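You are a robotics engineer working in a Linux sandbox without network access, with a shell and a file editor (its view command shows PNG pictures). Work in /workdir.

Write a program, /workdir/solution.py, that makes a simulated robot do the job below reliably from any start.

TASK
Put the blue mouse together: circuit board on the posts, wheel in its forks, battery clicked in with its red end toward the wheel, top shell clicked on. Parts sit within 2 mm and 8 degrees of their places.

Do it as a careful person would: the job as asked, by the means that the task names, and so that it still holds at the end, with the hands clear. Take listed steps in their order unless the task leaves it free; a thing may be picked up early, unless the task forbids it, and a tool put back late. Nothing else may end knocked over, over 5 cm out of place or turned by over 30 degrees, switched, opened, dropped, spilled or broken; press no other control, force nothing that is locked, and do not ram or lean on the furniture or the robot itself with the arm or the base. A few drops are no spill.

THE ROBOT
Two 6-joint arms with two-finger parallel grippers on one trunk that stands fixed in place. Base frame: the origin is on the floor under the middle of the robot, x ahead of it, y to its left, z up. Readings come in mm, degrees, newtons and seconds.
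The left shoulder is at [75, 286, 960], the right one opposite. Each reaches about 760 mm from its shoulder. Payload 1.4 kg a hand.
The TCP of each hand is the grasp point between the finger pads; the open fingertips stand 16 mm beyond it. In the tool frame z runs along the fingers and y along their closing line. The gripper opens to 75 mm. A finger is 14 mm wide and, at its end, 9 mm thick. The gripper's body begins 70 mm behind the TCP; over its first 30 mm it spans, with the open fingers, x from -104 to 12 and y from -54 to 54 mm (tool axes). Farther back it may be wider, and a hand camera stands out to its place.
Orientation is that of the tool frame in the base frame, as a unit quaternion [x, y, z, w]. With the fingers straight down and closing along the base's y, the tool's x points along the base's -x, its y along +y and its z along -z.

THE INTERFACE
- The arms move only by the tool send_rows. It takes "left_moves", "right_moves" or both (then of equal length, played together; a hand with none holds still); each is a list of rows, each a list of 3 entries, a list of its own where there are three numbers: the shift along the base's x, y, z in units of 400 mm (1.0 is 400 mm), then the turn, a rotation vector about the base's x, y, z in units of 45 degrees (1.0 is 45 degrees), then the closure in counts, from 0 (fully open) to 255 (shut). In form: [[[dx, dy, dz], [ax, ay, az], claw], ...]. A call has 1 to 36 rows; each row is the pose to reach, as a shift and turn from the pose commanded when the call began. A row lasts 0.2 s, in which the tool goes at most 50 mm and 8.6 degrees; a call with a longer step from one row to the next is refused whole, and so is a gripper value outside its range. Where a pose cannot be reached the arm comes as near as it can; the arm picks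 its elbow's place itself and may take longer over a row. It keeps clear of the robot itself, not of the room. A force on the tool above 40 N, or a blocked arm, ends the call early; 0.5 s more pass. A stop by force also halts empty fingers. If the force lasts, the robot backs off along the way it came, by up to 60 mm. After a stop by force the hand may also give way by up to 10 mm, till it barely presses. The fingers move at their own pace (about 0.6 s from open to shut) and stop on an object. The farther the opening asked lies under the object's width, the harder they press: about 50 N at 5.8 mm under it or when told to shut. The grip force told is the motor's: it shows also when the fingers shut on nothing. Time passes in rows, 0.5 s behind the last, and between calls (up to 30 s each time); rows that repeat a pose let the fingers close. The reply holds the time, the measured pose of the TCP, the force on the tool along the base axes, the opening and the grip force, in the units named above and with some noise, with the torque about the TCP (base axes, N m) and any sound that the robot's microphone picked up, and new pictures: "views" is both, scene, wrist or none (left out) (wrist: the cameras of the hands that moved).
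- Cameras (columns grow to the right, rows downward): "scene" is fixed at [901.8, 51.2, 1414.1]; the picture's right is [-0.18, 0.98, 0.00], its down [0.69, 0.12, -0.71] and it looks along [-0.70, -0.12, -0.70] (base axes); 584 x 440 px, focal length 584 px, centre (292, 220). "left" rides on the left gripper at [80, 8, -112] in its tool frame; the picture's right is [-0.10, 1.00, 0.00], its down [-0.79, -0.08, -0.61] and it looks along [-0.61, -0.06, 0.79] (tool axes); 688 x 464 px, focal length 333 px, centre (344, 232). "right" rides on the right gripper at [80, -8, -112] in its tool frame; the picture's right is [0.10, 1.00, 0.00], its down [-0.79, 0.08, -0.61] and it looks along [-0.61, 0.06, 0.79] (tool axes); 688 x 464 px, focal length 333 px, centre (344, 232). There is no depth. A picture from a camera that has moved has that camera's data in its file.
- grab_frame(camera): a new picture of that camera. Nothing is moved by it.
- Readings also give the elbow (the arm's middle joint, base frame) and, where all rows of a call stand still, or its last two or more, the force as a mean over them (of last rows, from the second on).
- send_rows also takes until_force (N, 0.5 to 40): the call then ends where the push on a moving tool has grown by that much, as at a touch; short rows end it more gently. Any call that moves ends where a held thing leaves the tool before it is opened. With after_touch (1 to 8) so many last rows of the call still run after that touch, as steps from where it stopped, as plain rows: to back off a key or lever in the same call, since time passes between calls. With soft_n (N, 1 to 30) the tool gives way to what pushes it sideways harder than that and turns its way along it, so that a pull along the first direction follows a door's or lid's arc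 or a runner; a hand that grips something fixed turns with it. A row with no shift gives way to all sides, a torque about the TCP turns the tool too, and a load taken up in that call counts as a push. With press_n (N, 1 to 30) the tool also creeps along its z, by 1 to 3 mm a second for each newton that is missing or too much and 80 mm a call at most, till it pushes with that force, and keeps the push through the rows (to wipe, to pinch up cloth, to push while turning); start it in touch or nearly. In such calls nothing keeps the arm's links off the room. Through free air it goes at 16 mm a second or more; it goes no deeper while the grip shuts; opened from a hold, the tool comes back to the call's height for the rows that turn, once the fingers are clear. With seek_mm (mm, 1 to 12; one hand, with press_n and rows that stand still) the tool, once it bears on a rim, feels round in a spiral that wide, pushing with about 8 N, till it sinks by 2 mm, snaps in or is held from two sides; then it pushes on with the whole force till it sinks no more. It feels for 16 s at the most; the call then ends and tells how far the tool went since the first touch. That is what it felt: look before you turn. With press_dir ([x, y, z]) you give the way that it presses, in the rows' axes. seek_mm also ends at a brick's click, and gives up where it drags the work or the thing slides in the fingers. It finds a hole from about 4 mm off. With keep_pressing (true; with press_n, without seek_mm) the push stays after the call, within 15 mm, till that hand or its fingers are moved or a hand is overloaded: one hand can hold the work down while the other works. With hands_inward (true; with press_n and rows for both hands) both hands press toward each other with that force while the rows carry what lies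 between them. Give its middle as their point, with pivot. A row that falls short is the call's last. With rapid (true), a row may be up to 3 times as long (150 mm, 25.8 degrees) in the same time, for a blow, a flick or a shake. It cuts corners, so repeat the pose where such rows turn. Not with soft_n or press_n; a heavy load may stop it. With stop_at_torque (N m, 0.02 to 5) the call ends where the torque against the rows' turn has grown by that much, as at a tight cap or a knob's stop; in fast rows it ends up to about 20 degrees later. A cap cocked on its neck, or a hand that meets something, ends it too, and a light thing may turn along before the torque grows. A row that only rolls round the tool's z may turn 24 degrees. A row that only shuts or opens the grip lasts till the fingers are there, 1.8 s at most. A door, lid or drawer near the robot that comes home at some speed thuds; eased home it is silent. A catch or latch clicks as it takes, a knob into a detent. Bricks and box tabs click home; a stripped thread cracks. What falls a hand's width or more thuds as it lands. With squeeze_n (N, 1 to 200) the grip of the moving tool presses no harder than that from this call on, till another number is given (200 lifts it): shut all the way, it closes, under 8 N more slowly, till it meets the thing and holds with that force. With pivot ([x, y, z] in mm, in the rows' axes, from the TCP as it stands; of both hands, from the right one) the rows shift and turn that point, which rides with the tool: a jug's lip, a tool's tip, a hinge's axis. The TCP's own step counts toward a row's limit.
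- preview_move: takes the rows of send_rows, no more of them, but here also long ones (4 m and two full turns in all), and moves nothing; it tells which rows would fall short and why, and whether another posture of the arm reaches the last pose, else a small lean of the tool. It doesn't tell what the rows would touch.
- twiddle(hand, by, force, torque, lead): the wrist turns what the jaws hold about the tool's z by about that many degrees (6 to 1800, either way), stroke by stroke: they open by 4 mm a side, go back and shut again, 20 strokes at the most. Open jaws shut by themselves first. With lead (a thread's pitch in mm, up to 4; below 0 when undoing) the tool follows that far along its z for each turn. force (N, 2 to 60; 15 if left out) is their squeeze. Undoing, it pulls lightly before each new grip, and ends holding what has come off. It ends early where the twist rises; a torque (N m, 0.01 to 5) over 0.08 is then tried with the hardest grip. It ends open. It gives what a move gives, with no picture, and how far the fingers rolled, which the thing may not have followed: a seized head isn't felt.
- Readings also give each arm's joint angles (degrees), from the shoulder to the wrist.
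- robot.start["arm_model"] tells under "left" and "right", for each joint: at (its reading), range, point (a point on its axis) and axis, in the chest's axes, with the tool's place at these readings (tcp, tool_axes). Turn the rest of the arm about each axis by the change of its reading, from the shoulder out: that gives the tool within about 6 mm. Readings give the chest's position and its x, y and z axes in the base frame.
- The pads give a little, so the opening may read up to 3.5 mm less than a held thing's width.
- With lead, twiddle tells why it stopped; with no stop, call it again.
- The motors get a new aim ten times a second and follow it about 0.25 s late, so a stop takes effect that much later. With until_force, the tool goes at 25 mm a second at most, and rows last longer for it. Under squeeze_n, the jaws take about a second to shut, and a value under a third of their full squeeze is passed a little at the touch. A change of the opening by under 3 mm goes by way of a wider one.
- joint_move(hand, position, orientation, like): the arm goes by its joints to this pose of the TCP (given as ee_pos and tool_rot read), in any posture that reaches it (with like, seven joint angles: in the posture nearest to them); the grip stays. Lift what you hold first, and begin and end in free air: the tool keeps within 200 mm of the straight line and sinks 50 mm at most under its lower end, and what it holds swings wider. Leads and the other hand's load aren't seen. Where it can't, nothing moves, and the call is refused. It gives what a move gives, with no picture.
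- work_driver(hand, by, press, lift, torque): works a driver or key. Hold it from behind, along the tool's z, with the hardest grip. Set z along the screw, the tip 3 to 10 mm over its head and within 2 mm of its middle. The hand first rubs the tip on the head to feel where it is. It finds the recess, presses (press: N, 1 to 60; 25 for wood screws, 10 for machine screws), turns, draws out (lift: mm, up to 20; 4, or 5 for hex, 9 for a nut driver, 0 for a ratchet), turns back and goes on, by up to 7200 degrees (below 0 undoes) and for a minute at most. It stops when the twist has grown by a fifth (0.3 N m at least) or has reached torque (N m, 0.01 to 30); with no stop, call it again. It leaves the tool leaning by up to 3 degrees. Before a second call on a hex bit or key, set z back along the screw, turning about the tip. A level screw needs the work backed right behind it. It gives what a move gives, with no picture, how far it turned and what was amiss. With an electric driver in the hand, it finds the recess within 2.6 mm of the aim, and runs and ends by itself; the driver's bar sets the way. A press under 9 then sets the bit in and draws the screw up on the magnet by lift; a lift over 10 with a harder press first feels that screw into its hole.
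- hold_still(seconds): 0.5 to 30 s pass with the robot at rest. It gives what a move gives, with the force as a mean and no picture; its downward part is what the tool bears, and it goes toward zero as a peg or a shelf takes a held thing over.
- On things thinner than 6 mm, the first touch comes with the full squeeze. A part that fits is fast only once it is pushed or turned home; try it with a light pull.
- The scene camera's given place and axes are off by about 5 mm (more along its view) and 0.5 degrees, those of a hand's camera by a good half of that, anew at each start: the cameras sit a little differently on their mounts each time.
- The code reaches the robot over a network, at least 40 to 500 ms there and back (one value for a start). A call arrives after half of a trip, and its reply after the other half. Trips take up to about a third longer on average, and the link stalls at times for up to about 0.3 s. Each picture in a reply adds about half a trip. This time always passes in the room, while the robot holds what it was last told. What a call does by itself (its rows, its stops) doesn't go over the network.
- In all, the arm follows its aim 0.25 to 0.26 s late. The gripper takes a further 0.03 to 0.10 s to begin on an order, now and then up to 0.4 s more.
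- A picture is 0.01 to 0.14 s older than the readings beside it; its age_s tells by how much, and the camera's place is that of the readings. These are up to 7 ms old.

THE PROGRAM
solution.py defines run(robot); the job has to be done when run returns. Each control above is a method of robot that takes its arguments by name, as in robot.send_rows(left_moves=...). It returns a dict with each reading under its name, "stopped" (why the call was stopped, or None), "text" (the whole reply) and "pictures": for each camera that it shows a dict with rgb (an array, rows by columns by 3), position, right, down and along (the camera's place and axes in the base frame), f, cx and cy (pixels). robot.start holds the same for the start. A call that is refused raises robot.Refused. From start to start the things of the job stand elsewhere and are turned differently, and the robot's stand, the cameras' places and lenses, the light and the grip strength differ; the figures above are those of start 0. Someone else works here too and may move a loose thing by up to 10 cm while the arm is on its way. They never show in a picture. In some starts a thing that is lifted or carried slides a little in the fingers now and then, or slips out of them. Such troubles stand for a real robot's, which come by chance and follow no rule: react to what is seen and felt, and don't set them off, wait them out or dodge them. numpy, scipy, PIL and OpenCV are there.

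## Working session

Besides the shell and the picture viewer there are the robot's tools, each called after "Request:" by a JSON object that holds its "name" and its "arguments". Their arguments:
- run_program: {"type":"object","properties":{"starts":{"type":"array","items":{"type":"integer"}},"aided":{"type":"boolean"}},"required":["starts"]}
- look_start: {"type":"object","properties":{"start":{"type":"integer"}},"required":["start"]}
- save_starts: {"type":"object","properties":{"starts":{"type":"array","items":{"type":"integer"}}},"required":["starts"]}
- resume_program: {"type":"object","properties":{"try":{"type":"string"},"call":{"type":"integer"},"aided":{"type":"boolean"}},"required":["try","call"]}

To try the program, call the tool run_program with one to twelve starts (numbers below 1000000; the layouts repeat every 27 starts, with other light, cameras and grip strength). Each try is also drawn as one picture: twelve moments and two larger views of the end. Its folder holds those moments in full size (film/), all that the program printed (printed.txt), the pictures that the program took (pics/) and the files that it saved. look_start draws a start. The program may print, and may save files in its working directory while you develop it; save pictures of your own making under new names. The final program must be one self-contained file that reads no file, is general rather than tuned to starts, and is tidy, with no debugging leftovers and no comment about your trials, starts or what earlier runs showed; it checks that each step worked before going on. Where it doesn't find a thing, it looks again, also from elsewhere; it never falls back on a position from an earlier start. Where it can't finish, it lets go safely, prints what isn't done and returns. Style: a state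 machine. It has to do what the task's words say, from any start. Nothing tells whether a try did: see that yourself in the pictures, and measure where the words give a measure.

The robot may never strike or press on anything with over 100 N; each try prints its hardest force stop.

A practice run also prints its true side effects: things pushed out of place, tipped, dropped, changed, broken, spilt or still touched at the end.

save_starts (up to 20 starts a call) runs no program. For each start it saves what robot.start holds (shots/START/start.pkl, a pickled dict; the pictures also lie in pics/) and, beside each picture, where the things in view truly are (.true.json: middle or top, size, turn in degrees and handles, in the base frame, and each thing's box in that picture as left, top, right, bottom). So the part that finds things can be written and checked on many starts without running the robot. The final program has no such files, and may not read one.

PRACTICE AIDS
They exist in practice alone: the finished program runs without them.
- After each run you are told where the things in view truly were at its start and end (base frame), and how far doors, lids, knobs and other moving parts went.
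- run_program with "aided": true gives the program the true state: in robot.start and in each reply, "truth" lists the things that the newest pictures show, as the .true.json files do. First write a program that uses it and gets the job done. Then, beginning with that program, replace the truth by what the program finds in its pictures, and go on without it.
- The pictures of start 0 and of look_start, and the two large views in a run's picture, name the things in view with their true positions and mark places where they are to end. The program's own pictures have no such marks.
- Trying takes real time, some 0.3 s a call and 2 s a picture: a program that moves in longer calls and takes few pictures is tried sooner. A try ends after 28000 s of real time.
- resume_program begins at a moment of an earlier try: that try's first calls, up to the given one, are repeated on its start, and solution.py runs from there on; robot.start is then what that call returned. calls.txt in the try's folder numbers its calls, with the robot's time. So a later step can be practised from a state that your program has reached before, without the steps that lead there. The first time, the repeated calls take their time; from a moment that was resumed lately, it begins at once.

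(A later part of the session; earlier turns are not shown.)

View /workdir/runs/021_start53/film.png

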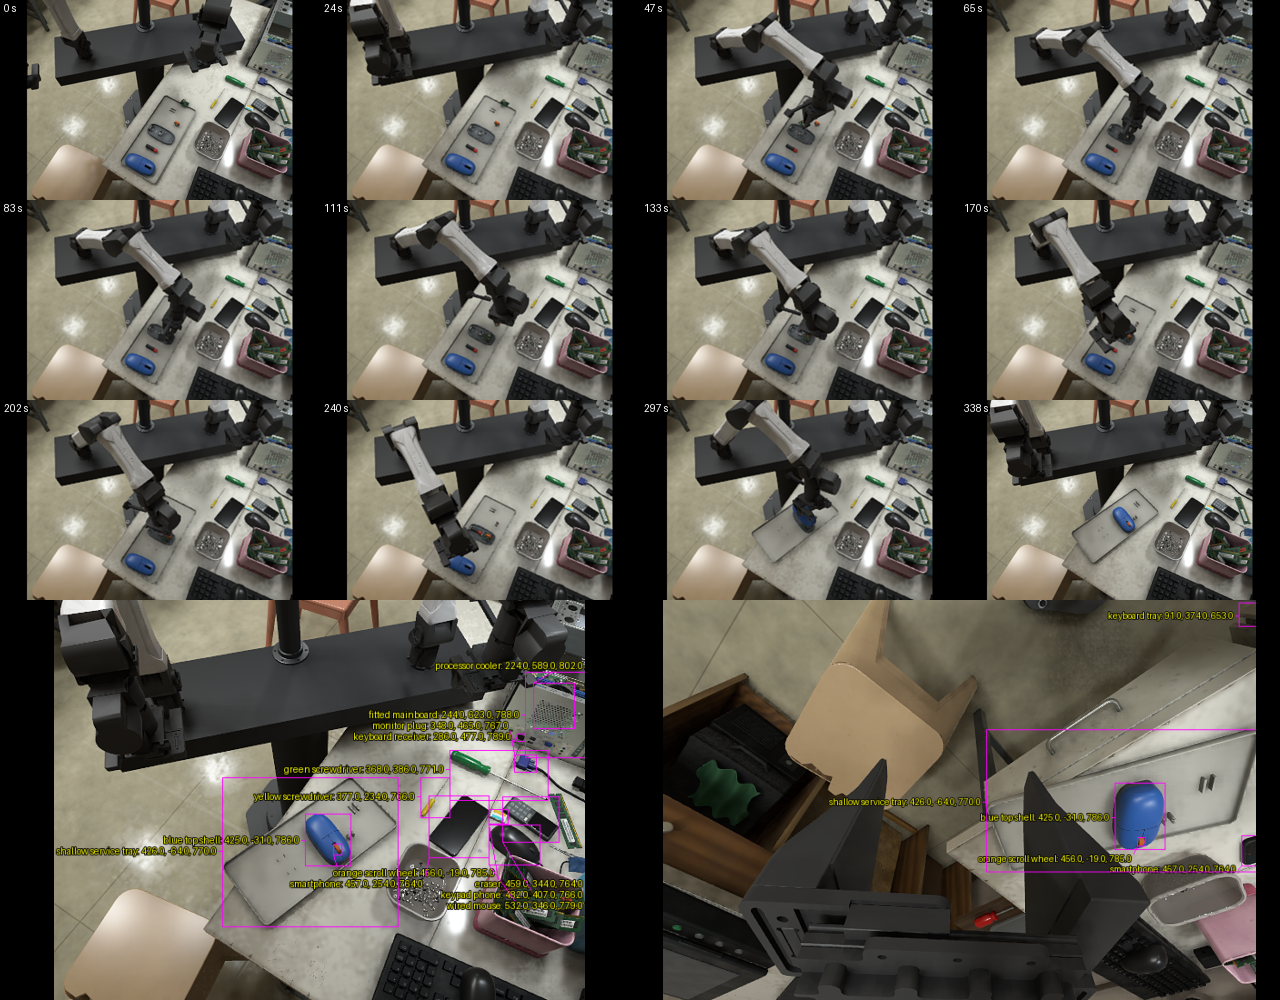

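```bash
cd /workdir && wc -l src/* && cat src/c_parts* src/j_task*
```

```text
   79 src/a_geom.py
  117 src/b_mesh.py
  178 src/c_parts.py
  248 src/d_vision.py
  121 src/e_arm.py
  132 src/f_belief.py
  128 src/g_sight.py
  142 src/h_plan.py
  306 src/i_work.py
  361 src/j_task.py
 1812 total
GREY, WHITE, STEEL, DULL = (100, 106, 110), (215, 215, 205), (175, 172, 160), (120, 120, 116)
GREEN, BLACK, CREAM, RED = (50, 100, 65), (48, 48, 48), (190, 180, 135), (195, 45, 45)
GOLD, ORANGE, BLUE, PALE = (200, 150, 50), (215, 100, 30), (45, 90, 170), (165, 165, 160)
DARK, TAUPE, SAND = (25, 30, 45), (120, 112, 102), (160, 152, 142)

# Each part's x points to the mouse's right, its y to the mouse's front (the wheel's end), its z up.
STATIONS = 58 * np.array([-1, -.965, -.91, -.83, -.72, -.55, -.3, 0, .3, .55, .72, .83, .91, .965, 1])


def half_width(y):
    return 29.05 * (1 - np.abs(y / 59.55) ** 3.17) ** (1 / 3.17)


def bottom_shell():
    model = Model()
    outline = mirrored(np.c_[half_width(STATIONS), STATIONS])
    inside = outline * (0.88, 0.94)
    model.loft([at_height(outline, 0), at_height(outline, 7.1), at_height(inside, 7.1), at_height(inside, 1)], GREY)
    outer, inner = (mirrored(np.vstack([np.multiply(quarter, (1, -1)), quarter[-2::-1]])) for quarter in (
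        [(12.4, 55.2), (17.0, 52.1), (21.5, 45.2), (25.3, 30.3), (26.4, 0)],
        [(11.8, 53.7), (15.7, 51.3), (20.0, 44.9), (23.8, 30.3), (24.9, 0)]))
    model.loft([at_height(outer, 1.2), at_height(outer, 11), at_height(inner, 11), at_height(inner, 2)], GREY)
    for side in (-1, 1):
        model.lathe((side * 12, 15, 0), Z, [(3.35, 2), (3.35, 5.1)], GREY, 12)
        model.lathe((side * 12, 15, 0), Z, [(1.55, 5.1), (1.55, 9.8), (0.3, 12.5)], [DULL, DULL, STEEL, STEEL], 10)
        for span in ((-49.8, -35.1), (-9.2, 5.4)):
            model.box((side * 8.4, side * 9.65), span, (2, 9.6), GREY)
    model.box((-12, 12), (40.5, 43.4), (2, 5.1), GREY)
    for span in ((-50.3, -48.8), (3.4, 5.9)):
        model.box((-7.3, 7.3), span, (2, 15.1), [DULL, DULL, STEEL])
    for xs, ys in (((-4.15, 4.15), (-5.85, -4.05)), ((-0.9, 0.9), (-9.1, -0.8)), ((-3.7, 3.7), (-40.8, -39.1))):
        model.box(xs, ys, (2, 2.1), WHITE)
    return model.finish()


def circuit_board():
    model = Model()
    holes = [circle(2.18, 12, (side * 12, -13))[::-1] for side in (-1, 1)]
    model.plate([rounded((-17.5, 17.5), (-18, 18), 2.1), *holes], (0, 1.6), GREEN)
    model.box((-5.5, 5.5), (-16, -8), (1.6, 4.05), BLACK)
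    model.lathe((0, -12, 0), Z, [(1.5, 4.05), (1.5, 4.25)], GOLD, 12)
    for side in (-1, 1):
        model.box((side * 10.3, side * 16.25), (2.6, 15.4), (1.6, 8), BLACK)
        model.box((side * 11.75, side * 14.8), (11.25, 12.8), (8, 8.95), RED)
        model.box((side * 4.2, side * 7.6), (1, 11.05), (1.6, 13.9), CREAM)
        for end in (-1, 1):
            model.loft([at_height(np.multiply([(x, y), (7.6, y), (7.6, 5.05), (x, 5.05)], (side, end)) + (0, 6), z)
                        for x, y, z in ((4.2, 1.8, 12.9), (4.2, 1.8, 15.8), (5.55, 3.8, 18.4))], CREAM)
    return model.finish(clarity=0.65, likeness=0.73, size_doubt=0.004)


def scroll_wheel():
    model = Model()
    model.lathe((0, 0, 0), X, [(11.85, -3.4), (11.85, 3.4)], ORANGE, 28)
    for side in (-1, 1):
        model.lathe((0, 0, 0), X, [(8.7, side * 3.42), (7.2, side * 4.1)], PALE)
        model.lathe((0, 0, 0), X, [(1.4, side * 4.1), (1.4, side * 8.7)], STEEL, 10)
    return model.finish(clarity=0.85, likeness=0.96, size_doubt=0.015, exact=np.abs(model.points[:, 0]) < 8)


def battery_cell():
    model = Model()
    model.lathe((0, 0, 0), Y, [(5.7, -25), (6.77, -24.9), (6.77, 10.1), (6.77, 24), (2.6, 24), (2.6, 25.4)],
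                [STEEL, BLACK, BLACK, RED, RED, STEEL, STEEL], 24)
    return model.finish(clarity=0.9, likeness=0.87, size_doubt=0.012)


def top_shell():
    crest = [14.9, 18.5, 21.4, 24.55, 26.2, 27.9, 27.85, 26.85, 25.05, 22.8, 20.6, 18.45, 16.7, 14.6, 12.6]
    across = np.cos(np.linspace(0, np.pi, 21))
    across = np.r_[1, np.sign(across) * np.abs(across) ** 0.8, -1]

    def surface(x, y):
        x, y = np.broadcast_arrays(x, y)
        dome = (1 - np.minimum(1, np.abs(x / half_width(y))) ** 2.6) ** (1 / 2.6)
        return np.c_[x, y, 7.7 + (np.interp(y, STATIONS, crest) - 7.7) * dome]

    def section(y):
        points = surface(across * half_width(y), y)
        points[[0, -1], 2] = 0
        return points

    model = Model()
    model.loft([section(y) for y in STATIONS], BLUE)
    model.seam(section(2.1)[1:-1])
    for span in ((2.1, 21.2), (46.9, 57)):
        model.seam(surface(0, np.linspace(*span, 4)))
    model.loft([surface([-4.4, 4.4, 4.4, -4.4], y) + np.outer([-0.3, -0.3, 0.25, 0.25], Z)
                for y in np.linspace(21.2, 46.9, 5)], DARK)
    return model.finish(clarity=0.75, likeness=0.97, size_doubt=0.008)


def screw_tub():
    model = Model()
    outline = circle(1, 32)
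    outline /= (np.abs(outline) ** 5).sum(1, keepdims=True) ** (1 / 5)
    model.loft([at_height(outline * (69.7 - inset, 58.5 - inset), z)
                for inset, z in ((11, 0), (0, 53), (3.7, 53), (14.7, 3))], [TAUPE, TAUPE, SAND, TAUPE, TAUPE])
    return model.finish(clarity=0.85, size_doubt=0.01)


# Cuts through a finger: tool z, front and back x, thickness at front and back, gap to the pad's plane.
FINGER = np.array([(16, 3.4, -7.2, 2.7, 2, 0), (13, 3.2, -10.2, 3.5, 3, 0), (8, 3.4, -15.1, 4.2, 4, 0),
                   (0, 3.4, -22.5, 5.7, 5, 0.2), (-10, 3.2, -31.5, 7.5, 6, 0.8), (-25, 3.7, -45, 13, 8, 1.7),
                   (-45, 3.3, -60.5, 22, 10, 2.4), (-68, 10, -90, 23, 12, 3.5)])


def gripper(opening):
    model = Model()
    for side in (-1, 1):
        model.loft([np.array([(x, side * (opening / 2 + y), z)
                              for x, y in ((front, gap), (front, thick), (back, thin), (back, gap))])
                    for z, front, back, thick, thin, gap in FINGER], BLACK)
    model.box((-100, 10), (-54, 54), (-100, -68), BLACK)
    return model.finish(clarity=0.82, exact=model.points[:, 2] > -50)


@dataclasses.dataclass
class Hold:
    """A place on a part for the fingertips."""
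    point: tuple
    width: float            # between the pads
    room: float             # the fingers open this much wider
    give: float             # they may stop this much higher
    across: int = 0         # the part's axis along which they close
    cost: float = 0


@dataclasses.dataclass(eq=False)
class Part:
    name: str
    model: Model
    hue: tuple = None       # middle, spread (degrees) and least saturation of its colour
    area: float = 0         # of that colour, seen from above
    patch: tuple = None     # the middle of that colour
    rest: float = 0         # height of its origin over the bench when it lies there
    lean: float = 3         # degrees by which it may lean as it lies
    axis: int = None        # it looks the same when it is turned about this axis
    seat: tuple = None      # its origin when it is in place, in the bottom shell's axes
    entry: float = 0        # height over the seat at which it can first touch
    holds: tuple = ()
    steepest: int = 0       # degrees by which the fingers' backs may be pitched down
    clicks: bool = False

    def __post_init__(self):
        self.low, self.high = self.model.points.min(0), self.model.points.max(0)
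        self.centre = (self.low + self.high) / 2
        self.patch = self.centre if self.patch is None else np.array(self.patch)
        self.corners = np.array(list(itertools.product(*zip(self.low, self.high))))

    def spreads(self, shift, angle):
        return spreads(shift, np.broadcast_to(angle, 3) * (np.arange(3) != self.axis))


TUB = Part("tub of screws", screw_tub(), patch=(0, 0, 6), rest=-4, lean=0.3)
BASE = Part("bottom shell", bottom_shell(), area=5000, rest=0.8, lean=0.3)
BOARD = Part("circuit board", circuit_board(), (145, 40, 0.09), 900, lean=20, seat=(0, 28, 5.1), entry=7.4,
             holds=(Hold((0, 6, 10.8), 15.2, 12, 2.5), Hold((0, 6, 8), 10, 13, 3.5, across=1, cost=0.7)), steepest=15)
WHEEL = Part("wheel", scroll_wheel(), (20, 11, 0.5), 250, rest=13, axis=0, seat=(0, 34, 20.4), entry=14,
             holds=(Hold((0, 0, 6), 8.2, 16, 2.5),), steepest=10)
BATTERY = Part("battery", battery_cell(), (358, 11, 0.42), 190, (0, 17, 0), rest=7, axis=1, seat=(0, -22.7, 9),
               entry=13, holds=(Hold((0, 0, -3.2), 13.9, 11, 2.5),), clicks=True)
TOP = Part("top shell", top_shell(), (217, 16, 0.35), 5500, seat=(0, 0, 7.1), entry=25.5,
           holds=tuple(Hold((0, y, 3), 58, 7, 10, cost=(y / 14) ** 2) for y in (0, -12, 12, -24)),
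           steepest=10, clicks=True)
ORDER = (BOARD, WHEEL, BATTERY, TOP)


@functools.cache
def assembled(parts):
    """The bottom shell with these parts in place, as one model."""
    model = Model()
    model.include(BASE.model, 0)
    for part in parts:
        model.include(part.model, part.seat)
    return model.finish(clarity=0.88 if parts else 1)


# ---------------------------------------------------------------- the job

AHEAD = np.array([410, 50, BENCH_HEIGHT])
NEAR, FAR = 85, 170                                     # from the fingertips to what is looked at
BASE_SLACK = BASE.spreads((4, 4, 0), (0, 0, 4))
PATIENCE = 12                                           # setbacks for each part
NUDGES = ((0, 0), (0, -0.8), (0, 0.8), (0, 0), (0.7, 0), (-0.7, 0))     # from the seat, for each try with one grasp
PRESSING = (5, 7, 9, 12, 15, 19, 23, 28)                # N


class Assembly:
    """The state machine. Each state is a method that returns the next one."""

    def __init__(self, robot):
        self.work = Workplace(robot)
        self.belief = self.work.belief
        self.part = BASE
        self.grasp = self.source = self.stopover = None
        self.failed, self.missed, self.tries = [], [], 0        # kinds of grasp that failed at the seat, or the source
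        self.setbacks = collections.Counter()

    def run(self):
        state = self.survey
        while state:
            try:
                state = self.step(state)
            except (Trouble, self.work.robot.Refused) as trouble:
                print(f"Setback with the {self.part.name}: {trouble}.")
                self.setbacks[self.part] += 1
                excess = self.setbacks[self.part] - PATIENCE
                state = self.recover if excess <= 0 else self.give_up if excess <= 3 else None
        missing = [part.name for part in ORDER if part not in self.work.seated]
        print("Not done: " + ", ".join(missing) + "." if missing else "The mouse is put together.")

    def step(self, state):
        return state()

    # ---- finding things

    @property
    def home(self):
        return self.work.place_of(BASE)[:3, 3] if BASE.name in self.belief.frames else AHEAD

    def leads(self, part):
        """Places where the part may be: where it was, what the scene camera shows, then a sweep of the bench."""
        work, home = self.work, self.home
        if part.name in self.belief.frames:
            yield np.r_[apply(work.place_of(part), part.patch)[:2], work.level + part.rest + part.patch[2]]
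        else:
            work.look_over()
            yield from work.patches(part, home, 150)[:2]
        work.look_over(afresh=True)
        yield from work.patches(part, home, 150)[:3]
        for offset in ((0, 0), (-60, 170), (0, -170), (-150, 0), (110, 0)):
            if work.peer(home + (*offset, 0), FAR):
                yield from work.patches(part, home, 150)[:2]

    def examine(self, part, lead, distance, least=SURE - 0.05):
        """Looks for the part at a place; after a setback it does so from another side."""
        work = self.work
        work.known.discard(part)
        if not work.peer(lead, distance, (0, 0, 50, -50)[self.setbacks[self.part] % 4] * DEG):
            return False
        places = [place for place in work.patches(part, lead, 60) if np.linalg.norm(place - lead) < 130]
        return work.identify(part, [*places[:2], lead], least)

    def search(self, part):
        """Follows the leads. Away from the mouse tall things may stand, so there the hand first stays high."""
        work, tried = self.work, []
        for lead in self.leads(part):
            away = np.linalg.norm(lead - self.home)
            if away > 380 or any(np.linalg.norm(lead - place) < 30 for place in tried):
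                continue
            tried.append(lead)
            if away > 235 or BASE.name not in self.belief.frames:
                if not self.examine(part, lead, FAR, PLAUSIBLE):
                    continue
                lead = apply(work.place_of(part), part.patch)
            if self.examine(part, lead, NEAR):
                work.take_bearings()
                work.notice([other for other in ORDER if other not in (part, work.held, *work.seated)])
                return
        raise Trouble(f"the {part.name} was not found")

    def offset(self, part):
        """How far the part is from its seat: across and above in mm, and turned in degrees."""
        frame = self.belief.between(BASE.name, part.name).frame
        step = difference(pose(part.seat), frame if part.axis is None else upright(frame, part.axis))
        return np.array([np.hypot(*step[:2]), step[2], np.linalg.norm(step[3:]) / DEG])

    def sits(self, part, allowance=1.0):
        """Whether the newest picture shows the part in its seat."""
        seen = self.work.spot(part, part.spreads(0.3, 0.5), part.spreads(4, 8))
        return seen and (self.offset(part) < allowance * np.array([2, 2, 7])).all()

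    # ---- the held part

    def target(self, gap=0.0):
        """Where the part is to go, or so far above that."""
        if self.stopover is not None:
            return pose(gap * Z) @ self.stopover
        return self.work.place_of(BASE) @ pose(np.add(self.part.seat, (*NUDGES[self.tries], gap)))

    def tool_for(self, gap):
        return self.target(gap) @ inverse(self.belief.frames[self.part.name])

    def has_part(self):
        return -6 < self.work.arm.opening - self.grasp.hold.width < 2.5

    def glance(self):
        """Takes a picture to follow the part in the fingers; tells whether it was seen there."""
        work, part = self.work, self.part
        if not self.has_part():
            raise Trouble("it has slipped out of the fingers")
        work.look()
        return work.spot(part, part.spreads((0.2, 0.2, 0.2), 0.3), part.spreads(4, (12, 12, 3)))

    def let_go(self, parent):
        work, part = self.work, self.part
        self.belief.attach(part.name, parent)
        self.belief.loosen(part.name, part.spreads(1.5, 3))
        work.held = None
        work.grip(self.grasp.opening)

    def find_stopover(self, firsts):
        """The easiest way to lay the part down with one of these grasps so that it can go on to its seat."""
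        work, part = self.work, self.part
        planner = Planner(self.belief, part, self.failed)
        seconds = planner.shortlist(work.place_of(BASE) @ pose(part.seat), work.boxes(part, BASE, *work.seated), True)
        return planner.detour(firsts, seconds, work.free_spots(part), work.boxes(part))

    # ---- the states

    def survey(self):
        work = self.work
        work.look_over()
        work.identify(TUB, work.patches(TUB, AHEAD, 400)[:3], least=0.3)
        self.search(BASE)
        work.look_over()
        work.spot(BASE, expected=False)
        return self.choose

    def choose(self):
        part = next((part for part in ORDER if part not in self.work.seated), None)
        if part is None:
            return self.finish
        if part is not self.part:
            self.part, self.failed = part, []
        return self.find

    def find(self):
        self.grasp = None
        self.search(self.part)
        return self.inspect if (self.offset(self.part) < (2, 2, 7)).all() and not self.part.clicks else self.plan

    def plan(self):
        work, part = self.work, self.part
        if self.source is None or np.linalg.norm((work.place_of(part) - self.source)[:3, 3]) > 15:
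            self.missed = []
        self.source, self.stopover, self.tries = work.place_of(part), None, 0
        planner = Planner(self.belief, part, self.failed + self.missed)
        around_seat = work.boxes(part, BASE, *work.seated)
        for around in (work.boxes(part), around_seat, work.boxes(BASE, *ORDER)):
            cost, self.grasp = planner.direct(self.source, around, self.target(), around_seat)
            if cost > 7 + 2 * len(self.failed):
                longer, grasp, stopover = self.find_stopover(planner.shortlist(self.source, around, False))
                if longer + 5 < cost:
                    self.grasp, self.stopover = grasp, stopover
            if self.grasp:
                self.missed.append(self.grasp.kind)
                return self.reach
        raise Trouble("there is no way to grasp it")

    def reach(self):
        work, part, grasp = self.work, self.part, self.grasp

        def over(gap):
            return pose(gap * Z) @ work.place_of(part) @ grasp.tool()

        work.use(grasp.side)
        work.grip(grasp.opening)
        doubt = self.belief.doubt(self.belief.between(work.side, part.name))
        high = HOVER + min(1.5 * np.sqrt(doubt[2, 2]), 25)
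        work.travel(over(high))
        for gap, across, upright in ((high, 8, 10), (20, 1.5, 3), (0, 1, 1.5)):
            work.steer(over(gap), across, upright)
            work.look()
            if not work.spot(part, 0, part.spreads(5, 5)):
                raise Trouble("it is not seen where it lay")
            if gap == high:
                work.take_bearings()
        work.steer(over(0), 1.2, 1.5)
        if -work.miss(over(0))[2] > grasp.hold.give:
            raise Trouble("something is in the fingers' way")
        if work.touches():
            work.relax()
        return self.pick

    def pick(self):
        work, part = self.work, self.part
        work.grip(0)
        for _ in range(2):
            if work.arm.opening > self.grasp.hold.width + 2.5:      # the fingers have caught what the part rests on
                work.grip(self.grasp.opening)
                work.steer(pose(2.2 * Z) @ work.tool, 1.2, 0.8, 4)
                work.grip(0)
        if not self.has_part():
            work.fallen.add(part)
            raise Trouble("the fingers have not closed on it")
        work.held = part
        self.belief.attach(part.name, work.side)
        frame, across = self.belief.frames[part.name], self.grasp.hold.across
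        normal = frame[:3, across] * np.sign(frame[1, across])
        frame = pose(FINGERTIP, turn(np.cross(normal, Y))) @ pose(-FINGERTIP) @ frame
        frame[1, 3] -= apply(frame, self.grasp.hold.point)[1]
        square = np.arange(3) == across
        self.belief.put(part.name, frame, part.spreads(np.where(square, 0.4, 1.5), np.where(square, 4, 1.5)), work.side)
        work.rise(35)
        if not self.glance():
            self.tries = len(NUDGES) - 1
            raise Trouble("it is not seen in the fingers")
        return self.carry

    def carry(self):
        """Brings the part over its target. The top shell hides that, so the hand first stops beside it."""
        work, part = self.work, self.part
        if self.stopover is not None:
            work.travel(self.tool_for(HOVER))
            return self.set_down
        stop = self.tool_for(HOVER)
        if part is TOP:
            beside = [pose(side * work.place_of(BASE)[:3, 0] + 8 * Z) @ stop for side in (-75, 75)]
            stop = min(beside, key=lambda goal: strain(work.arm, self.belief.joints_for(work.side, goal))
                       + np.linalg.norm(work.miss(goal)) / 50)
        work.travel(stop)
        self.glance()
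        if not work.spot(BASE, 0, BASE_SLACK):
            self.search(BASE)
            raise Trouble("the bottom shell was not where it had been")
        if part is TOP:
            work.travel(self.tool_for(HOVER))
        return self.align

    def align(self):
        work, part = self.work, self.part
        if np.linalg.norm(difference(inverse(self.belief.frames[part.name]), self.grasp.tool(held=True))[3:]) > 22 * DEG:
            self.tries = len(NUDGES) - 1
            raise Trouble("it has turned in the fingers")
        for gap, across in ((part.entry + 17, 1.5), (part.entry + 6, 0.7)):
            work.steer(self.tool_for(gap), across, 2.5, 4)
            self.glance()
            if part is TOP:
                work.spot(BASE)
            elif not work.spot(BASE, 0, BASE_SLACK):
                raise Trouble("the bottom shell is not seen")
        work.steer(self.tool_for(gap), 0.5, 3, 4)
        return self.insert

    def insert(self):
        work, part = self.work, self.part
        work.arm.snapped = False
        if not work.descend(self.tool_for(0), 6):
            raise Trouble("it has not met its seat")
        for force in PRESSING:
            gap = -work.miss(self.tool_for(0))[2]
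            seated = work.arm.snapped and force > 7 if part.clicks else gap < 0.5
            if seated or force > 9 and (gap > 7 or not part.clicks):
                break
            work.push(force)
        work.relax()
        gap = -work.miss(self.tool_for(0))[2]
        if not self.has_part():
            raise Trouble("it has slipped out of the fingers")
        if not (work.arm.snapped if part.clicks else gap < 2.2):
            raise Trouble(f"it has stopped {gap:.0f} mm above its seat")
        return self.release

    def release(self):
        work, part = self.work, self.part
        self.let_go(BASE.name)
        if part.clicks:
            work.seated += (part,)
        work.rise(25)
        work.arm.claw = 0
        work.rise(20)
        return self.choose if part is TOP else self.inspect

    def inspect(self):
        """Checks the part, and those put in before it, from where the hand is and if need be from elsewhere."""
        work, part = self.work, self.part
        doubtful = [other for other in {part, *work.seated} if not other.clicks]
        for spin in (None, 0, 60 * DEG):
            if spin is None:
                work.look()
            else:
                work.peer(self.home, 70, spin)
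            if not work.spot(BASE, BASE.spreads((0.7, 0.7, 0.3), (0, 0, 0.7)), BASE_SLACK):
                self.search(BASE)
            doubtful = [other for other in doubtful if not self.sits(other, 1 if other is part else 1.7)]
            if not doubtful:
                break
        work.seated = tuple(other for other in ORDER if other in {part, *work.seated} and other not in doubtful)
        work.fallen.update(doubtful)
        if doubtful:
            raise Trouble("not seated: " + ", ".join(other.name for other in doubtful))
        self.belief.attach(part.name, BASE.name)
        return self.choose

    def set_down(self):
        work = self.work
        self.glance()
        work.steer(self.tool_for(12), 2, 3)
        work.descend(self.tool_for(0), 15)
        work.relax()
        self.let_go("bench")
        work.rise(35)
        return self.choose

    def recover(self):
        """Backs off. A part that is still held is tried again, or laid down to be grasped anew."""
        work, part = self.work, self.part
        work.relax()
        if work.held and not self.has_part():
            work.fallen.add(part)
            self.let_go("bench")
        elif self.grasp and not work.held:
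            work.grip(self.grasp.opening)
        height = apply(work.tool, work.outline())[:, 2].min() - work.level
        if height < 35:
            work.rise(45 - height)
        if not work.held:
            return self.choose if BASE in work.known else self.survey
        self.tries += 1
        if self.tries >= len(NUDGES):
            self.tries = 0
            self.failed.append(self.grasp.kind)
            stopover = self.find_stopover([(0, self.grasp)])[2]
            self.stopover = self.source if stopover is None else stopover
        return self.carry

    def give_up(self):
        """Lays down what is held: where it came from or, failing that, right where the hand is."""
        work = self.work
        work.relax()
        if work.held:
            if self.setbacks[self.part] == PATIENCE + 1:
                self.stopover = self.source
                work.travel(self.tool_for(HOVER))
            work.descend(work.tool, work.tool[2, 3] - work.level)
            work.relax()
            self.let_go("bench")
            work.rise(35)
        return self.finish

    def finish(self):
        self.work.use(self.work.side)
        self.work.park()


def run(robot):
    Assembly(robot).run()
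```

```bash
cd /workdir && cat src/h_plan* src/i_work*
```

```text
# ---------------------------------------------------------------- choosing how to hold a part

FINGERTIP = np.array([-1.6, 0, 16])
DOWN = np.diag([-1.0, 1, -1])
HOVER = 45
BEAM = (pose(), np.array([-50, -432, 0]), np.array([172, 432, 862]))
# A finger takes up the room of these blocks: tool z of the lower face, x of the back, thickness.
FINGER_BLOCKS = ((16, -8.6, 9), (4.5, -38, 12), (-16, -66, 20), (-42, -95, 22))


@functools.cache
def hand_points(opening):
    """Points on the underside of the fingers, the gripper's body and its camera, in the tool's axes."""
    fingers = [(x, side * (opening / 2 + out), z) for z, back, thick in FINGER_BLOCKS for side in (-1, 1)
               for x in np.linspace(back, 5.4, int(-back / 10) + 2) for out in (0, thick)]
    body = itertools.product(np.linspace(-104, 12, 5), np.linspace(-54, 54, 5), [-70])
    camera = [(x, y, z) for x, z in ((55, -92), (80, -103), (105, -120)) for y in (-32, 0, 32)]
    return np.array([*fingers, *body, *camera])


def distances(points, boxes):
    """From each point to the nearest of the boxes, which are given as (frame, low corner, high corner)."""
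    least = np.inf
    for frame, low, high in boxes:
        inside = apply(inverse(frame), points)
        outside = np.maximum(low - inside, inside - high)
        least = np.minimum(least, np.linalg.norm(np.maximum(outside, 0), axis=-1) + np.minimum(outside.max(-1), 0))
    return least


def clearance(points, boxes):
    return distances(points, boxes).min()


def strain(arm, joints):
    """Grows as a posture nears the joints' limits or full stretch."""
    if joints is None:
        return np.inf
    margins = np.minimum(joints - arm.limits[0], arm.limits[1] - joints) / DEG
    elbow = joints[2] / DEG
    if margins.min() < 3 or elbow < 24:
        return np.inf
    return (np.maximum(20 - margins, 0) ** 2).sum() / 100 + (max(52 - elbow, 0) / 12) ** 2


@dataclasses.dataclass
class Grasp:
    """A way to hold a part: facing tells at which of its ends the camera is; the angles are in degrees."""
    part: Part
    hold: Hold
    side: str
    facing: int
    pitch: float
    lean: float

    @property
    def kind(self):
        return self.hold.point, self.side, self.facing

    @property
    def oddness(self):
        return (self.pitch / 18) ** 2 + (self.lean / 5) ** 2 + self.hold.cost + 0.5 * (self.facing > 0)

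    @property
    def opening(self):
        return self.hold.width + self.hold.room

    def tool(self, held=False):
        """The tool's pose in the part's axes. Once held, a part with flat sides lies square to the pads."""
        lean = (0 if held and self.part.axis != 1 else self.lean) * DEG
        rot = turn(self.hold.across * np.pi / 2 * Z) @ turn(lean * Y) @ np.c_[self.facing * Y, self.facing * X, -Z]
        rise = 7 * abs(np.sin(self.pitch * DEG)) + (self.hold.width / 2 + 6) * abs(np.sin(lean))
        return pose(self.hold.point + rise * Z, rot @ turn(self.pitch * DEG * Y)) @ pose(-FINGERTIP)


class Planner:
    """Weighs the grasps for a part; those of a kind that has failed cost more."""

    def __init__(self, belief, part, failed):
        self.belief, self.failed = belief, failed
        choices = itertools.product(part.holds, belief.arms, (-1, 1), range(-35, part.steepest + 1, 5),
                                    (0, -4, 4, -8, 8))
        self.grasps = sorted((Grasp(part, *choice) for choice in choices), key=self.cost)

    def cost(self, grasp):
        return grasp.oddness + 2 * self.failed.count(grasp.kind)

    def awkwardness(self, grasp, frame, boxes, held):
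        """How awkward it is to have the hand on the part at this pose, and above it; infinite if impossible."""
        belief, hand = self.belief, hand_points(grasp.opening)
        arm, tool = belief.arms[grasp.side], frame @ grasp.tool(held)
        points = apply(tool, hand)
        gap = min(clearance(points, boxes), points[hand[:, 2] < 0, 2].min() - belief["bench"][2, 3] - 6)
        if gap < 0:
            return np.inf
        joints = belief.joints_for(grasp.side, tool)
        cost = strain(arm, joints)
        if np.isfinite(cost):
            cost += strain(arm, belief.joints_for(grasp.side, pose(HOVER * Z) @ tool, joints))
        eye = (tool @ arm.mount)[:3, 3] + 10 * Z
        sightlines = np.linspace(apply(frame, (grasp.part.corners + grasp.part.centre) / 2), eye, 16)[2:]
        hidden = (distances(sightlines, boxes) < 0).any(0).mean()
        return cost / 2 + (max(10 - gap, 0) / 4) ** 2 + 8 * hidden

    def direct(self, source, around_source, seat, around_seat):
        """The cost of the easiest way from one pose to the other, and its grasp."""
        least, best, at_seat = np.inf, None, {}
        for grasp in itertools.takewhile(lambda grasp: self.cost(grasp) < least, self.grasps):
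            key = grasp.side, grasp.tool(held=True).tobytes()
            if key not in at_seat:
                at_seat[key] = self.awkwardness(grasp, seat, around_seat, held=True)
            cost = self.cost(grasp) + at_seat[key]
            if cost < least:
                cost += self.awkwardness(grasp, source, around_source, held=False)
            if cost < least:
                least, best = cost, grasp
        return least, best

    def shortlist(self, frame, boxes, held):
        """The easiest grasp of each kind at a pose, with its cost."""
        best = {}
        for grasp in self.grasps:
            least = best.get(grasp.kind, (np.inf,))[0]
            if self.cost(grasp) < least:
                cost = self.cost(grasp) + self.awkwardness(grasp, frame, boxes, held)
                if cost < least:
                    best[grasp.kind] = cost, grasp
        return sorted(best.values(), key=lambda choice: choice[0])[:4]

    def detour(self, firsts, seconds, spots, boxes):
        """The easiest way with a change of grasp at one of these spots: its cost, first grasp and stopover."""
        best = np.inf, None, None
        for spot, yaw in itertools.product(spots, np.arange(0, 360, 20) * DEG):
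            frame = pose(spot, turn(yaw * Z))
            after = min((cost + self.awkwardness(grasp, frame, boxes, False) for cost, grasp in seconds), default=99)
            for cost, grasp in firsts:
                if cost + after < best[0]:
                    total = cost + after + self.awkwardness(grasp, frame, boxes, True)
                    best = min(best, (total, grasp, frame), key=lambda way: way[0])
        return best


# ---------------------------------------------------------------- looking and moving

SIDES = {"left": 1, "right": -1}


class Trouble(Exception):
    """A step has not worked."""


class Workplace:
    """The arms and cameras, used in terms of where things truly are."""

    def __init__(self, robot):
        self.robot = robot
        self.arms = {side: Arm(robot, side) for side in SIDES}
        self.overview = Picture(robot.start["pictures"]["scene"])
        names = [part.name for part in (TUB, BASE, *ORDER)] + [side + " fingers" for side in SIDES]
        self.belief = Belief(self.arms, self.overview.frame, names)
        for side in SIDES:
            self.belief.put(side + " fingers", np.eye(4), 0, side)
        self.known, self.fallen, self.parked = set(), set(), set()
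        self.seated, self.held = (), None
        self.side = "left"
        self.picture, self.camera = self.overview, "scene camera"

    @property
    def arm(self):
        return self.arms[self.side]

    @property
    def tool(self):
        return self.belief[self.side]

    @property
    def level(self):
        return self.belief["bench"][2, 3]

    def place_of(self, part):
        return self.belief[part.name]

    # ---- looking

    def look(self):
        """Takes a picture with the working hand's camera; empty fingers in it show how the camera sits."""
        self.picture = Picture(self.robot.grab_frame(camera=self.side)["pictures"][self.side])
        self.camera = self.side + " camera"
        self.arm.sharpen(self.picture.frame @ inverse(self.arm.mount))
        self.belief.advance(self.side)
        if not self.held:
            fingers = Sighting(self.belief, self.picture, self.camera, self.side + " fingers",
                               gripper(self.arm.opening)).seek()
            if fingers.score > CLEAR and fingers.surprise < 5:
                fingers.accept()

    def look_over(self, afresh=False):
        """Turns to the scene camera's picture: the last one, or a new one with the arms out of the way."""
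        if afresh:
            self.park()
            self.overview = Picture(self.robot.grab_frame(camera="scene")["pictures"]["scene"])
        self.picture, self.camera = self.overview, "scene camera"

    def model_of(self, part):
        return assembled(self.seated) if part is BASE else part.model

    def in_the_way(self, part):
        """The other models that may hide some of the part, in the camera's axes."""
        others = [(other.model, other.name) for other in self.known - {part, BASE, *self.seated}]
        if BASE in self.known - {part}:
            others.append((assembled(tuple(other for other in self.seated if other is not part)), BASE.name))
        if self.picture is not self.overview:
            others.append((gripper(self.arm.opening), self.side))
        return [(model, self.belief.between(self.camera, name).frame) for model, name in others]

    def spot(self, part, *slacks, expected=True):
        """Fits a known part in the newest picture, with ever more slack; tells whether it is there."""
        others, best = self.in_the_way(part), None
        for slack in slacks or (0,):
            sighting = Sighting(self.belief, self.picture, self.camera, part.name, self.model_of(part),
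                                others, slack).seek()
            least = PLAUSIBLE if expected and sighting.surprise < 3 else SURE
            if sighting.score > least and sighting.surprise < 6 and sighting.fit.count > 30:
                if best is None or sighting.merit > best.merit + 0.03:
                    best = sighting
            if best and best.score > CLEAR and best.surprise < 3:
                break
            expected = False
        if best:
            best.accept()
        return best is not None

    def patches(self, part, near, radius):
        """Where the newest picture shows something like the part, likeliest first."""
        found = blobs(self.picture, self.belief[self.camera], part)
        return [place for _, place in sorted(found, key=lambda blob: blob[0] + np.linalg.norm(blob[1] - near) / radius)]

    def identify(self, part, places, least=SURE - 0.05):
        """Tries to recognise the part at one of these places in the newest picture, and from then on knows it."""
        camera, others = self.belief[self.camera], self.in_the_way(part)
        lean = 20 if part in self.fallen else part.lean
        best = None
        for place in places:
            fit = recognise(self.picture, camera, part, self.model_of(part), place, lean, others)
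            if fit.count > 40 and fit.score > least:
                best, least = fit, fit.score
            if least > CLEAR:
                break
        if best is None:
            return False
        frame = camera @ best.frame
        if part is WHEEL and frame[:3, 0] @ self.place_of(BASE)[:3, 0] < 0:
            frame = frame @ pose(rot=turn(np.pi * Z))
        if lean < 10:
            frame = pose(frame[:3, 3], turn(heading(frame) * Z))
        elif part.axis is not None:
            frame = upright(frame, part.axis)
        height = self.level + part.rest + 0.15 * lean
        frame[:3, 3] += (frame[:3, 3] - camera[:3, 3]) * (height - frame[2, 3]) / (frame[2, 3] - camera[2, 3])
        rise = 0.3 if part is BASE else 8 if part in self.fallen else 1 + 0.15 * lean
        self.belief.put(part.name, inverse(self.belief["bench"]) @ frame,
                        part.spreads((15, 15, rise), (lean, lean, 6)), "bench")
        self.known.add(part)
        if not self.spot(part, expected=False) and part is not TUB:
            self.known.discard(part)
        return part in self.known

    def notice(self, parts):
        """Brings up to date which of these loose parts lie in the newest picture, and where."""
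        middle = self.tool[:3, 3]
        for part in parts:
            if part in self.known and self.in_view(part) and not self.spot(part, 0, part.spreads(5, 5)):
                self.known.discard(part)
            if part not in self.known:
                near = [place for place in self.patches(part, middle, 150)[:1] if np.linalg.norm(place - middle) < 190]
                self.identify(part, near)

    def take_bearings(self):
        """Uses the large things in the newest picture to tell where the camera is."""
        for part in (BASE, TUB):
            if part in self.known and self.in_view(part):
                self.spot(part, expected=False)

    def in_view(self, part):
        seen = apply(self.belief.between(self.camera, part.name).frame, part.centre)
        pixel = self.picture.project(seen)
        hand = Drawing(self.picture, [(gripper(self.arm.opening), self.belief.between(self.camera, self.side).frame)])
        return seen[2] < 320 and self.picture.contains(pixel, 20) and hand.cast(pixel[None])[0][0] < 0

    def free_spots(self, part):
        """Places near the bottom shell, on the plain surface that it lies on, that have room for the part."""
        offsets = np.stack(np.meshgrid(*[np.arange(-170.0, 171, 2)] * 2, [0.0]), -1)[:, :, 0]
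        places = apply(self.place_of(BASE) @ pose(-BASE.rest * Z), offsets)
        pixels = self.overview.project(apply(inverse(self.belief["scene camera"]), places))
        grey = cv2.GaussianBlur(self.overview.read(pixels).mean(2), (0, 0), 1)
        rough = cv2.morphologyEx(grey, cv2.MORPH_GRADIENT, np.ones((3, 3))) > 0.13 * grey
        plain = np.uint8(~rough & self.overview.contains(pixels))
        labels, distance = cv2.connectedComponents(plain)[1], np.linalg.norm(offsets, axis=2)
        surface = np.bincount(labels[(plain > 0) & (np.abs(distance - 50) < 10)], minlength=1).argmax()
        room = 2 * cv2.distanceTransform(np.uint8(labels == surface) * plain * (distance < 168), cv2.DIST_L2, 5)
        radius, spots = np.linalg.norm(part.corners[:, :2], axis=1).max(), []
        for _ in range(4):
            row, column = np.unravel_index(room.argmax(), room.shape)
            if room[row, column] > radius and clearance(places[row, column, None], self.boxes(part)) > radius:
                spots.append(places[row, column] + (part.rest - (part is WHEEL)) * Z)
            room[np.linalg.norm(offsets - offsets[row, column], axis=2) < 35] = 0
        return spots

    # ---- moving

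    def boxes(self, *ignored):
        """What the hand must keep clear of."""
        return [BEAM] + [(self.place_of(part), part.low, part.high) for part in self.known - {self.held, *ignored}]

    def outline(self):
        """Points on the underside of the hand and of what it holds, in the tool's axes."""
        points = hand_points(round(self.arm.opening))
        if self.held:
            points = np.vstack([points, apply(self.belief.frames[self.held.name], self.held.corners)])
        return points

    def use(self, side):
        """Makes this the working hand; the other one gets out of the way."""
        for self.side in SIDES.keys() - {side}:
            self.park()
        self.side = side

    def park(self):
        if self.side not in self.parked:
            self.travel(pose((250, 310 * SIDES[self.side], 980), DOWN))
            self.parked.add(self.side)

    def raised(self, frame, height, near):
        """Joint angles for a pose lifted to a height, with the fingers swung outward if need be."""
        place = frame[:3, 3] + max(height - frame[2, 3], 0) * Z
        sideways = unit(np.cross(place - self.arm.pivots[0], Z))
        for swing in np.arange(0, 31, 5) * DEG:
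            joints = self.belief.joints_for(self.side, pose(place, turn(swing * sideways) @ frame[:3, :3]), near)
            if np.isfinite(strain(self.arm, joints)):
                return joints
        return near

    def travel(self, goal):
        """Goes up, across and down to a pose, as low as is clear of everything known."""
        end = self.belief.joints_for(self.side, goal)
        if end is None:
            raise Trouble("a pose is out of reach")
        points, boxes, start, level = self.outline(), self.boxes(), self.tool, self.level
        lowest = level + 130 if max(start[2, 3], goal[2, 3]) > level + 180 else min(start[2, 3], goal[2, 3])
        for height in np.arange(lowest, max(lowest, level + 200) + 1, 15):
            route = [self.raised(start, height, self.arm.joints), self.raised(goal, height, end)]
            swept = np.vstack([apply(self.belief.tool_at(self.side, joints), points)
                               for joints in np.linspace(*route, 16)])
            if min(clearance(swept, boxes), swept[:, 2].min() - level - 18) > 22:
                break
        self.parked.discard(self.side)
        self.check(self.arm.follow([*route, end]))
        if np.linalg.norm(self.arm.lead()) > 14:
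            self.arm.aim = self.arm.forward(self.arm.joints)[0]

    def check(self, reply):
        if reply["stopped"]:
            raise Trouble("the arm was stopped: " + str(reply["stopped"]))
        if "out of reach" in reply["text"]:
            raise Trouble("the arm fell short of a pose")

    def miss(self, goal):
        """How far the fingertips are from where they would be at the goal."""
        return apply(goal, FINGERTIP) - apply(self.tool, FINGERTIP)

    def shift(self, goal):
        """Moves the command by as much as the tool is from the goal."""
        arm = self.arm
        joints = self.belief.joints_for(self.side, goal, arm.joints)
        if joints is not None:
            joints = arm.solve(arm.forward(joints)[0] @ inverse(arm.forward(arm.joints)[0]) @ arm.aim, joints)
        if joints is None:
            raise Trouble("a pose is out of reach")
        self.check(arm.follow([joints], 12))

    def touches(self):
        """Whether the tool bears on something below it."""
        lead = -self.arm.lead()[2]
        return lead > 10 or lead > 4.5 and self.arm.force[2] > 2.2

    def steer(self, goal, across, upright, tries=3):
        """Brings the tool to a pose nearby, to within so many mm across and in height."""
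        for _ in range(tries):
            miss = self.miss(goal)
            if miss[2] < 0 and self.touches():
                break
            if np.linalg.norm(difference(self.tool, goal)[3:]) > 1.5 * DEG:
                self.shift(goal)
            elif np.hypot(*miss[:2]) > across or abs(miss[2]) > upright:
                miss[2] *= abs(miss[2]) > upright
                self.shift(pose(0.9 * miss) @ self.tool)
            else:
                break

    def descend(self, goal, beyond):
        """Goes down the vertical through the goal until the tool touches; tells whether it has."""
        while not self.touches() and self.miss(goal)[2] < beyond:
            self.shift(pose(np.r_[0.6 * np.clip(self.miss(goal)[:2], -1.5, 1.5), -2.5]) @ self.tool)
        return self.touches()

    def push(self, force):
        """Bears straight down with this force."""
        self.check(self.arm.exert(-force * self.tool[2, :3], FINGERTIP))

    def relax(self):
        """Takes the load off the arm without moving it."""
        for _ in range(3):
            lead = self.arm.lead()
            if lead[2] < -1.5 or np.hypot(*lead[:2]) > 3:
                self.arm.exert(np.zeros(3), FINGERTIP)

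    def rise(self, height):
        self.shift(pose(height * Z) @ self.tool)

    def grip(self, opening):
        self.arm.claw = int(np.clip(round(255 * (1 - opening / 75)), 0, 255))
        self.arm.send([self.arm.aim] * 4)

    def viewpoint(self, place, distance, spin):
        """The hand and the pose from which a place on the bench is most easily seen, past what is held."""
        choices = []
        asides = (-75, 75) if self.held is TOP else (0,)
        for side, pitch, aside, share in itertools.product([self.side] if self.held else SIDES, range(0, -50, -10),
                                                           asides, (1, 0)):
            toward = place - self.arms[side].pivots[0]
            rot = turn((np.arctan2(toward[1], toward[0]) + share * spin) * Z) @ DOWN @ turn(pitch * DEG * Y)
            goal = pose(place, rot) @ pose(aside * Y - FINGERTIP - distance * Z)
            cost = strain(self.arms[side], self.belief.joints_for(side, goal)) + (pitch / 20) ** 2
            cost += (max(25 - clearance(apply(goal, hand_points(75)), self.boxes()), 0) / 5) ** 2
            choices.append((cost + (side != self.side) + 5 * (1 - share), side, goal))
        return min(choices, key=lambda choice: choice[0])

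    def peer(self, place, distance, spin=0.0):
        """Looks at a place with a hand's camera; tells whether that could be done."""
        cost, side, goal = self.viewpoint(place, distance, spin)
        if np.isfinite(cost):
            self.use(side)
            self.arm.claw = 255 if self.held else 0
            self.travel(goal)
            self.look()
        return np.isfinite(cost)
```

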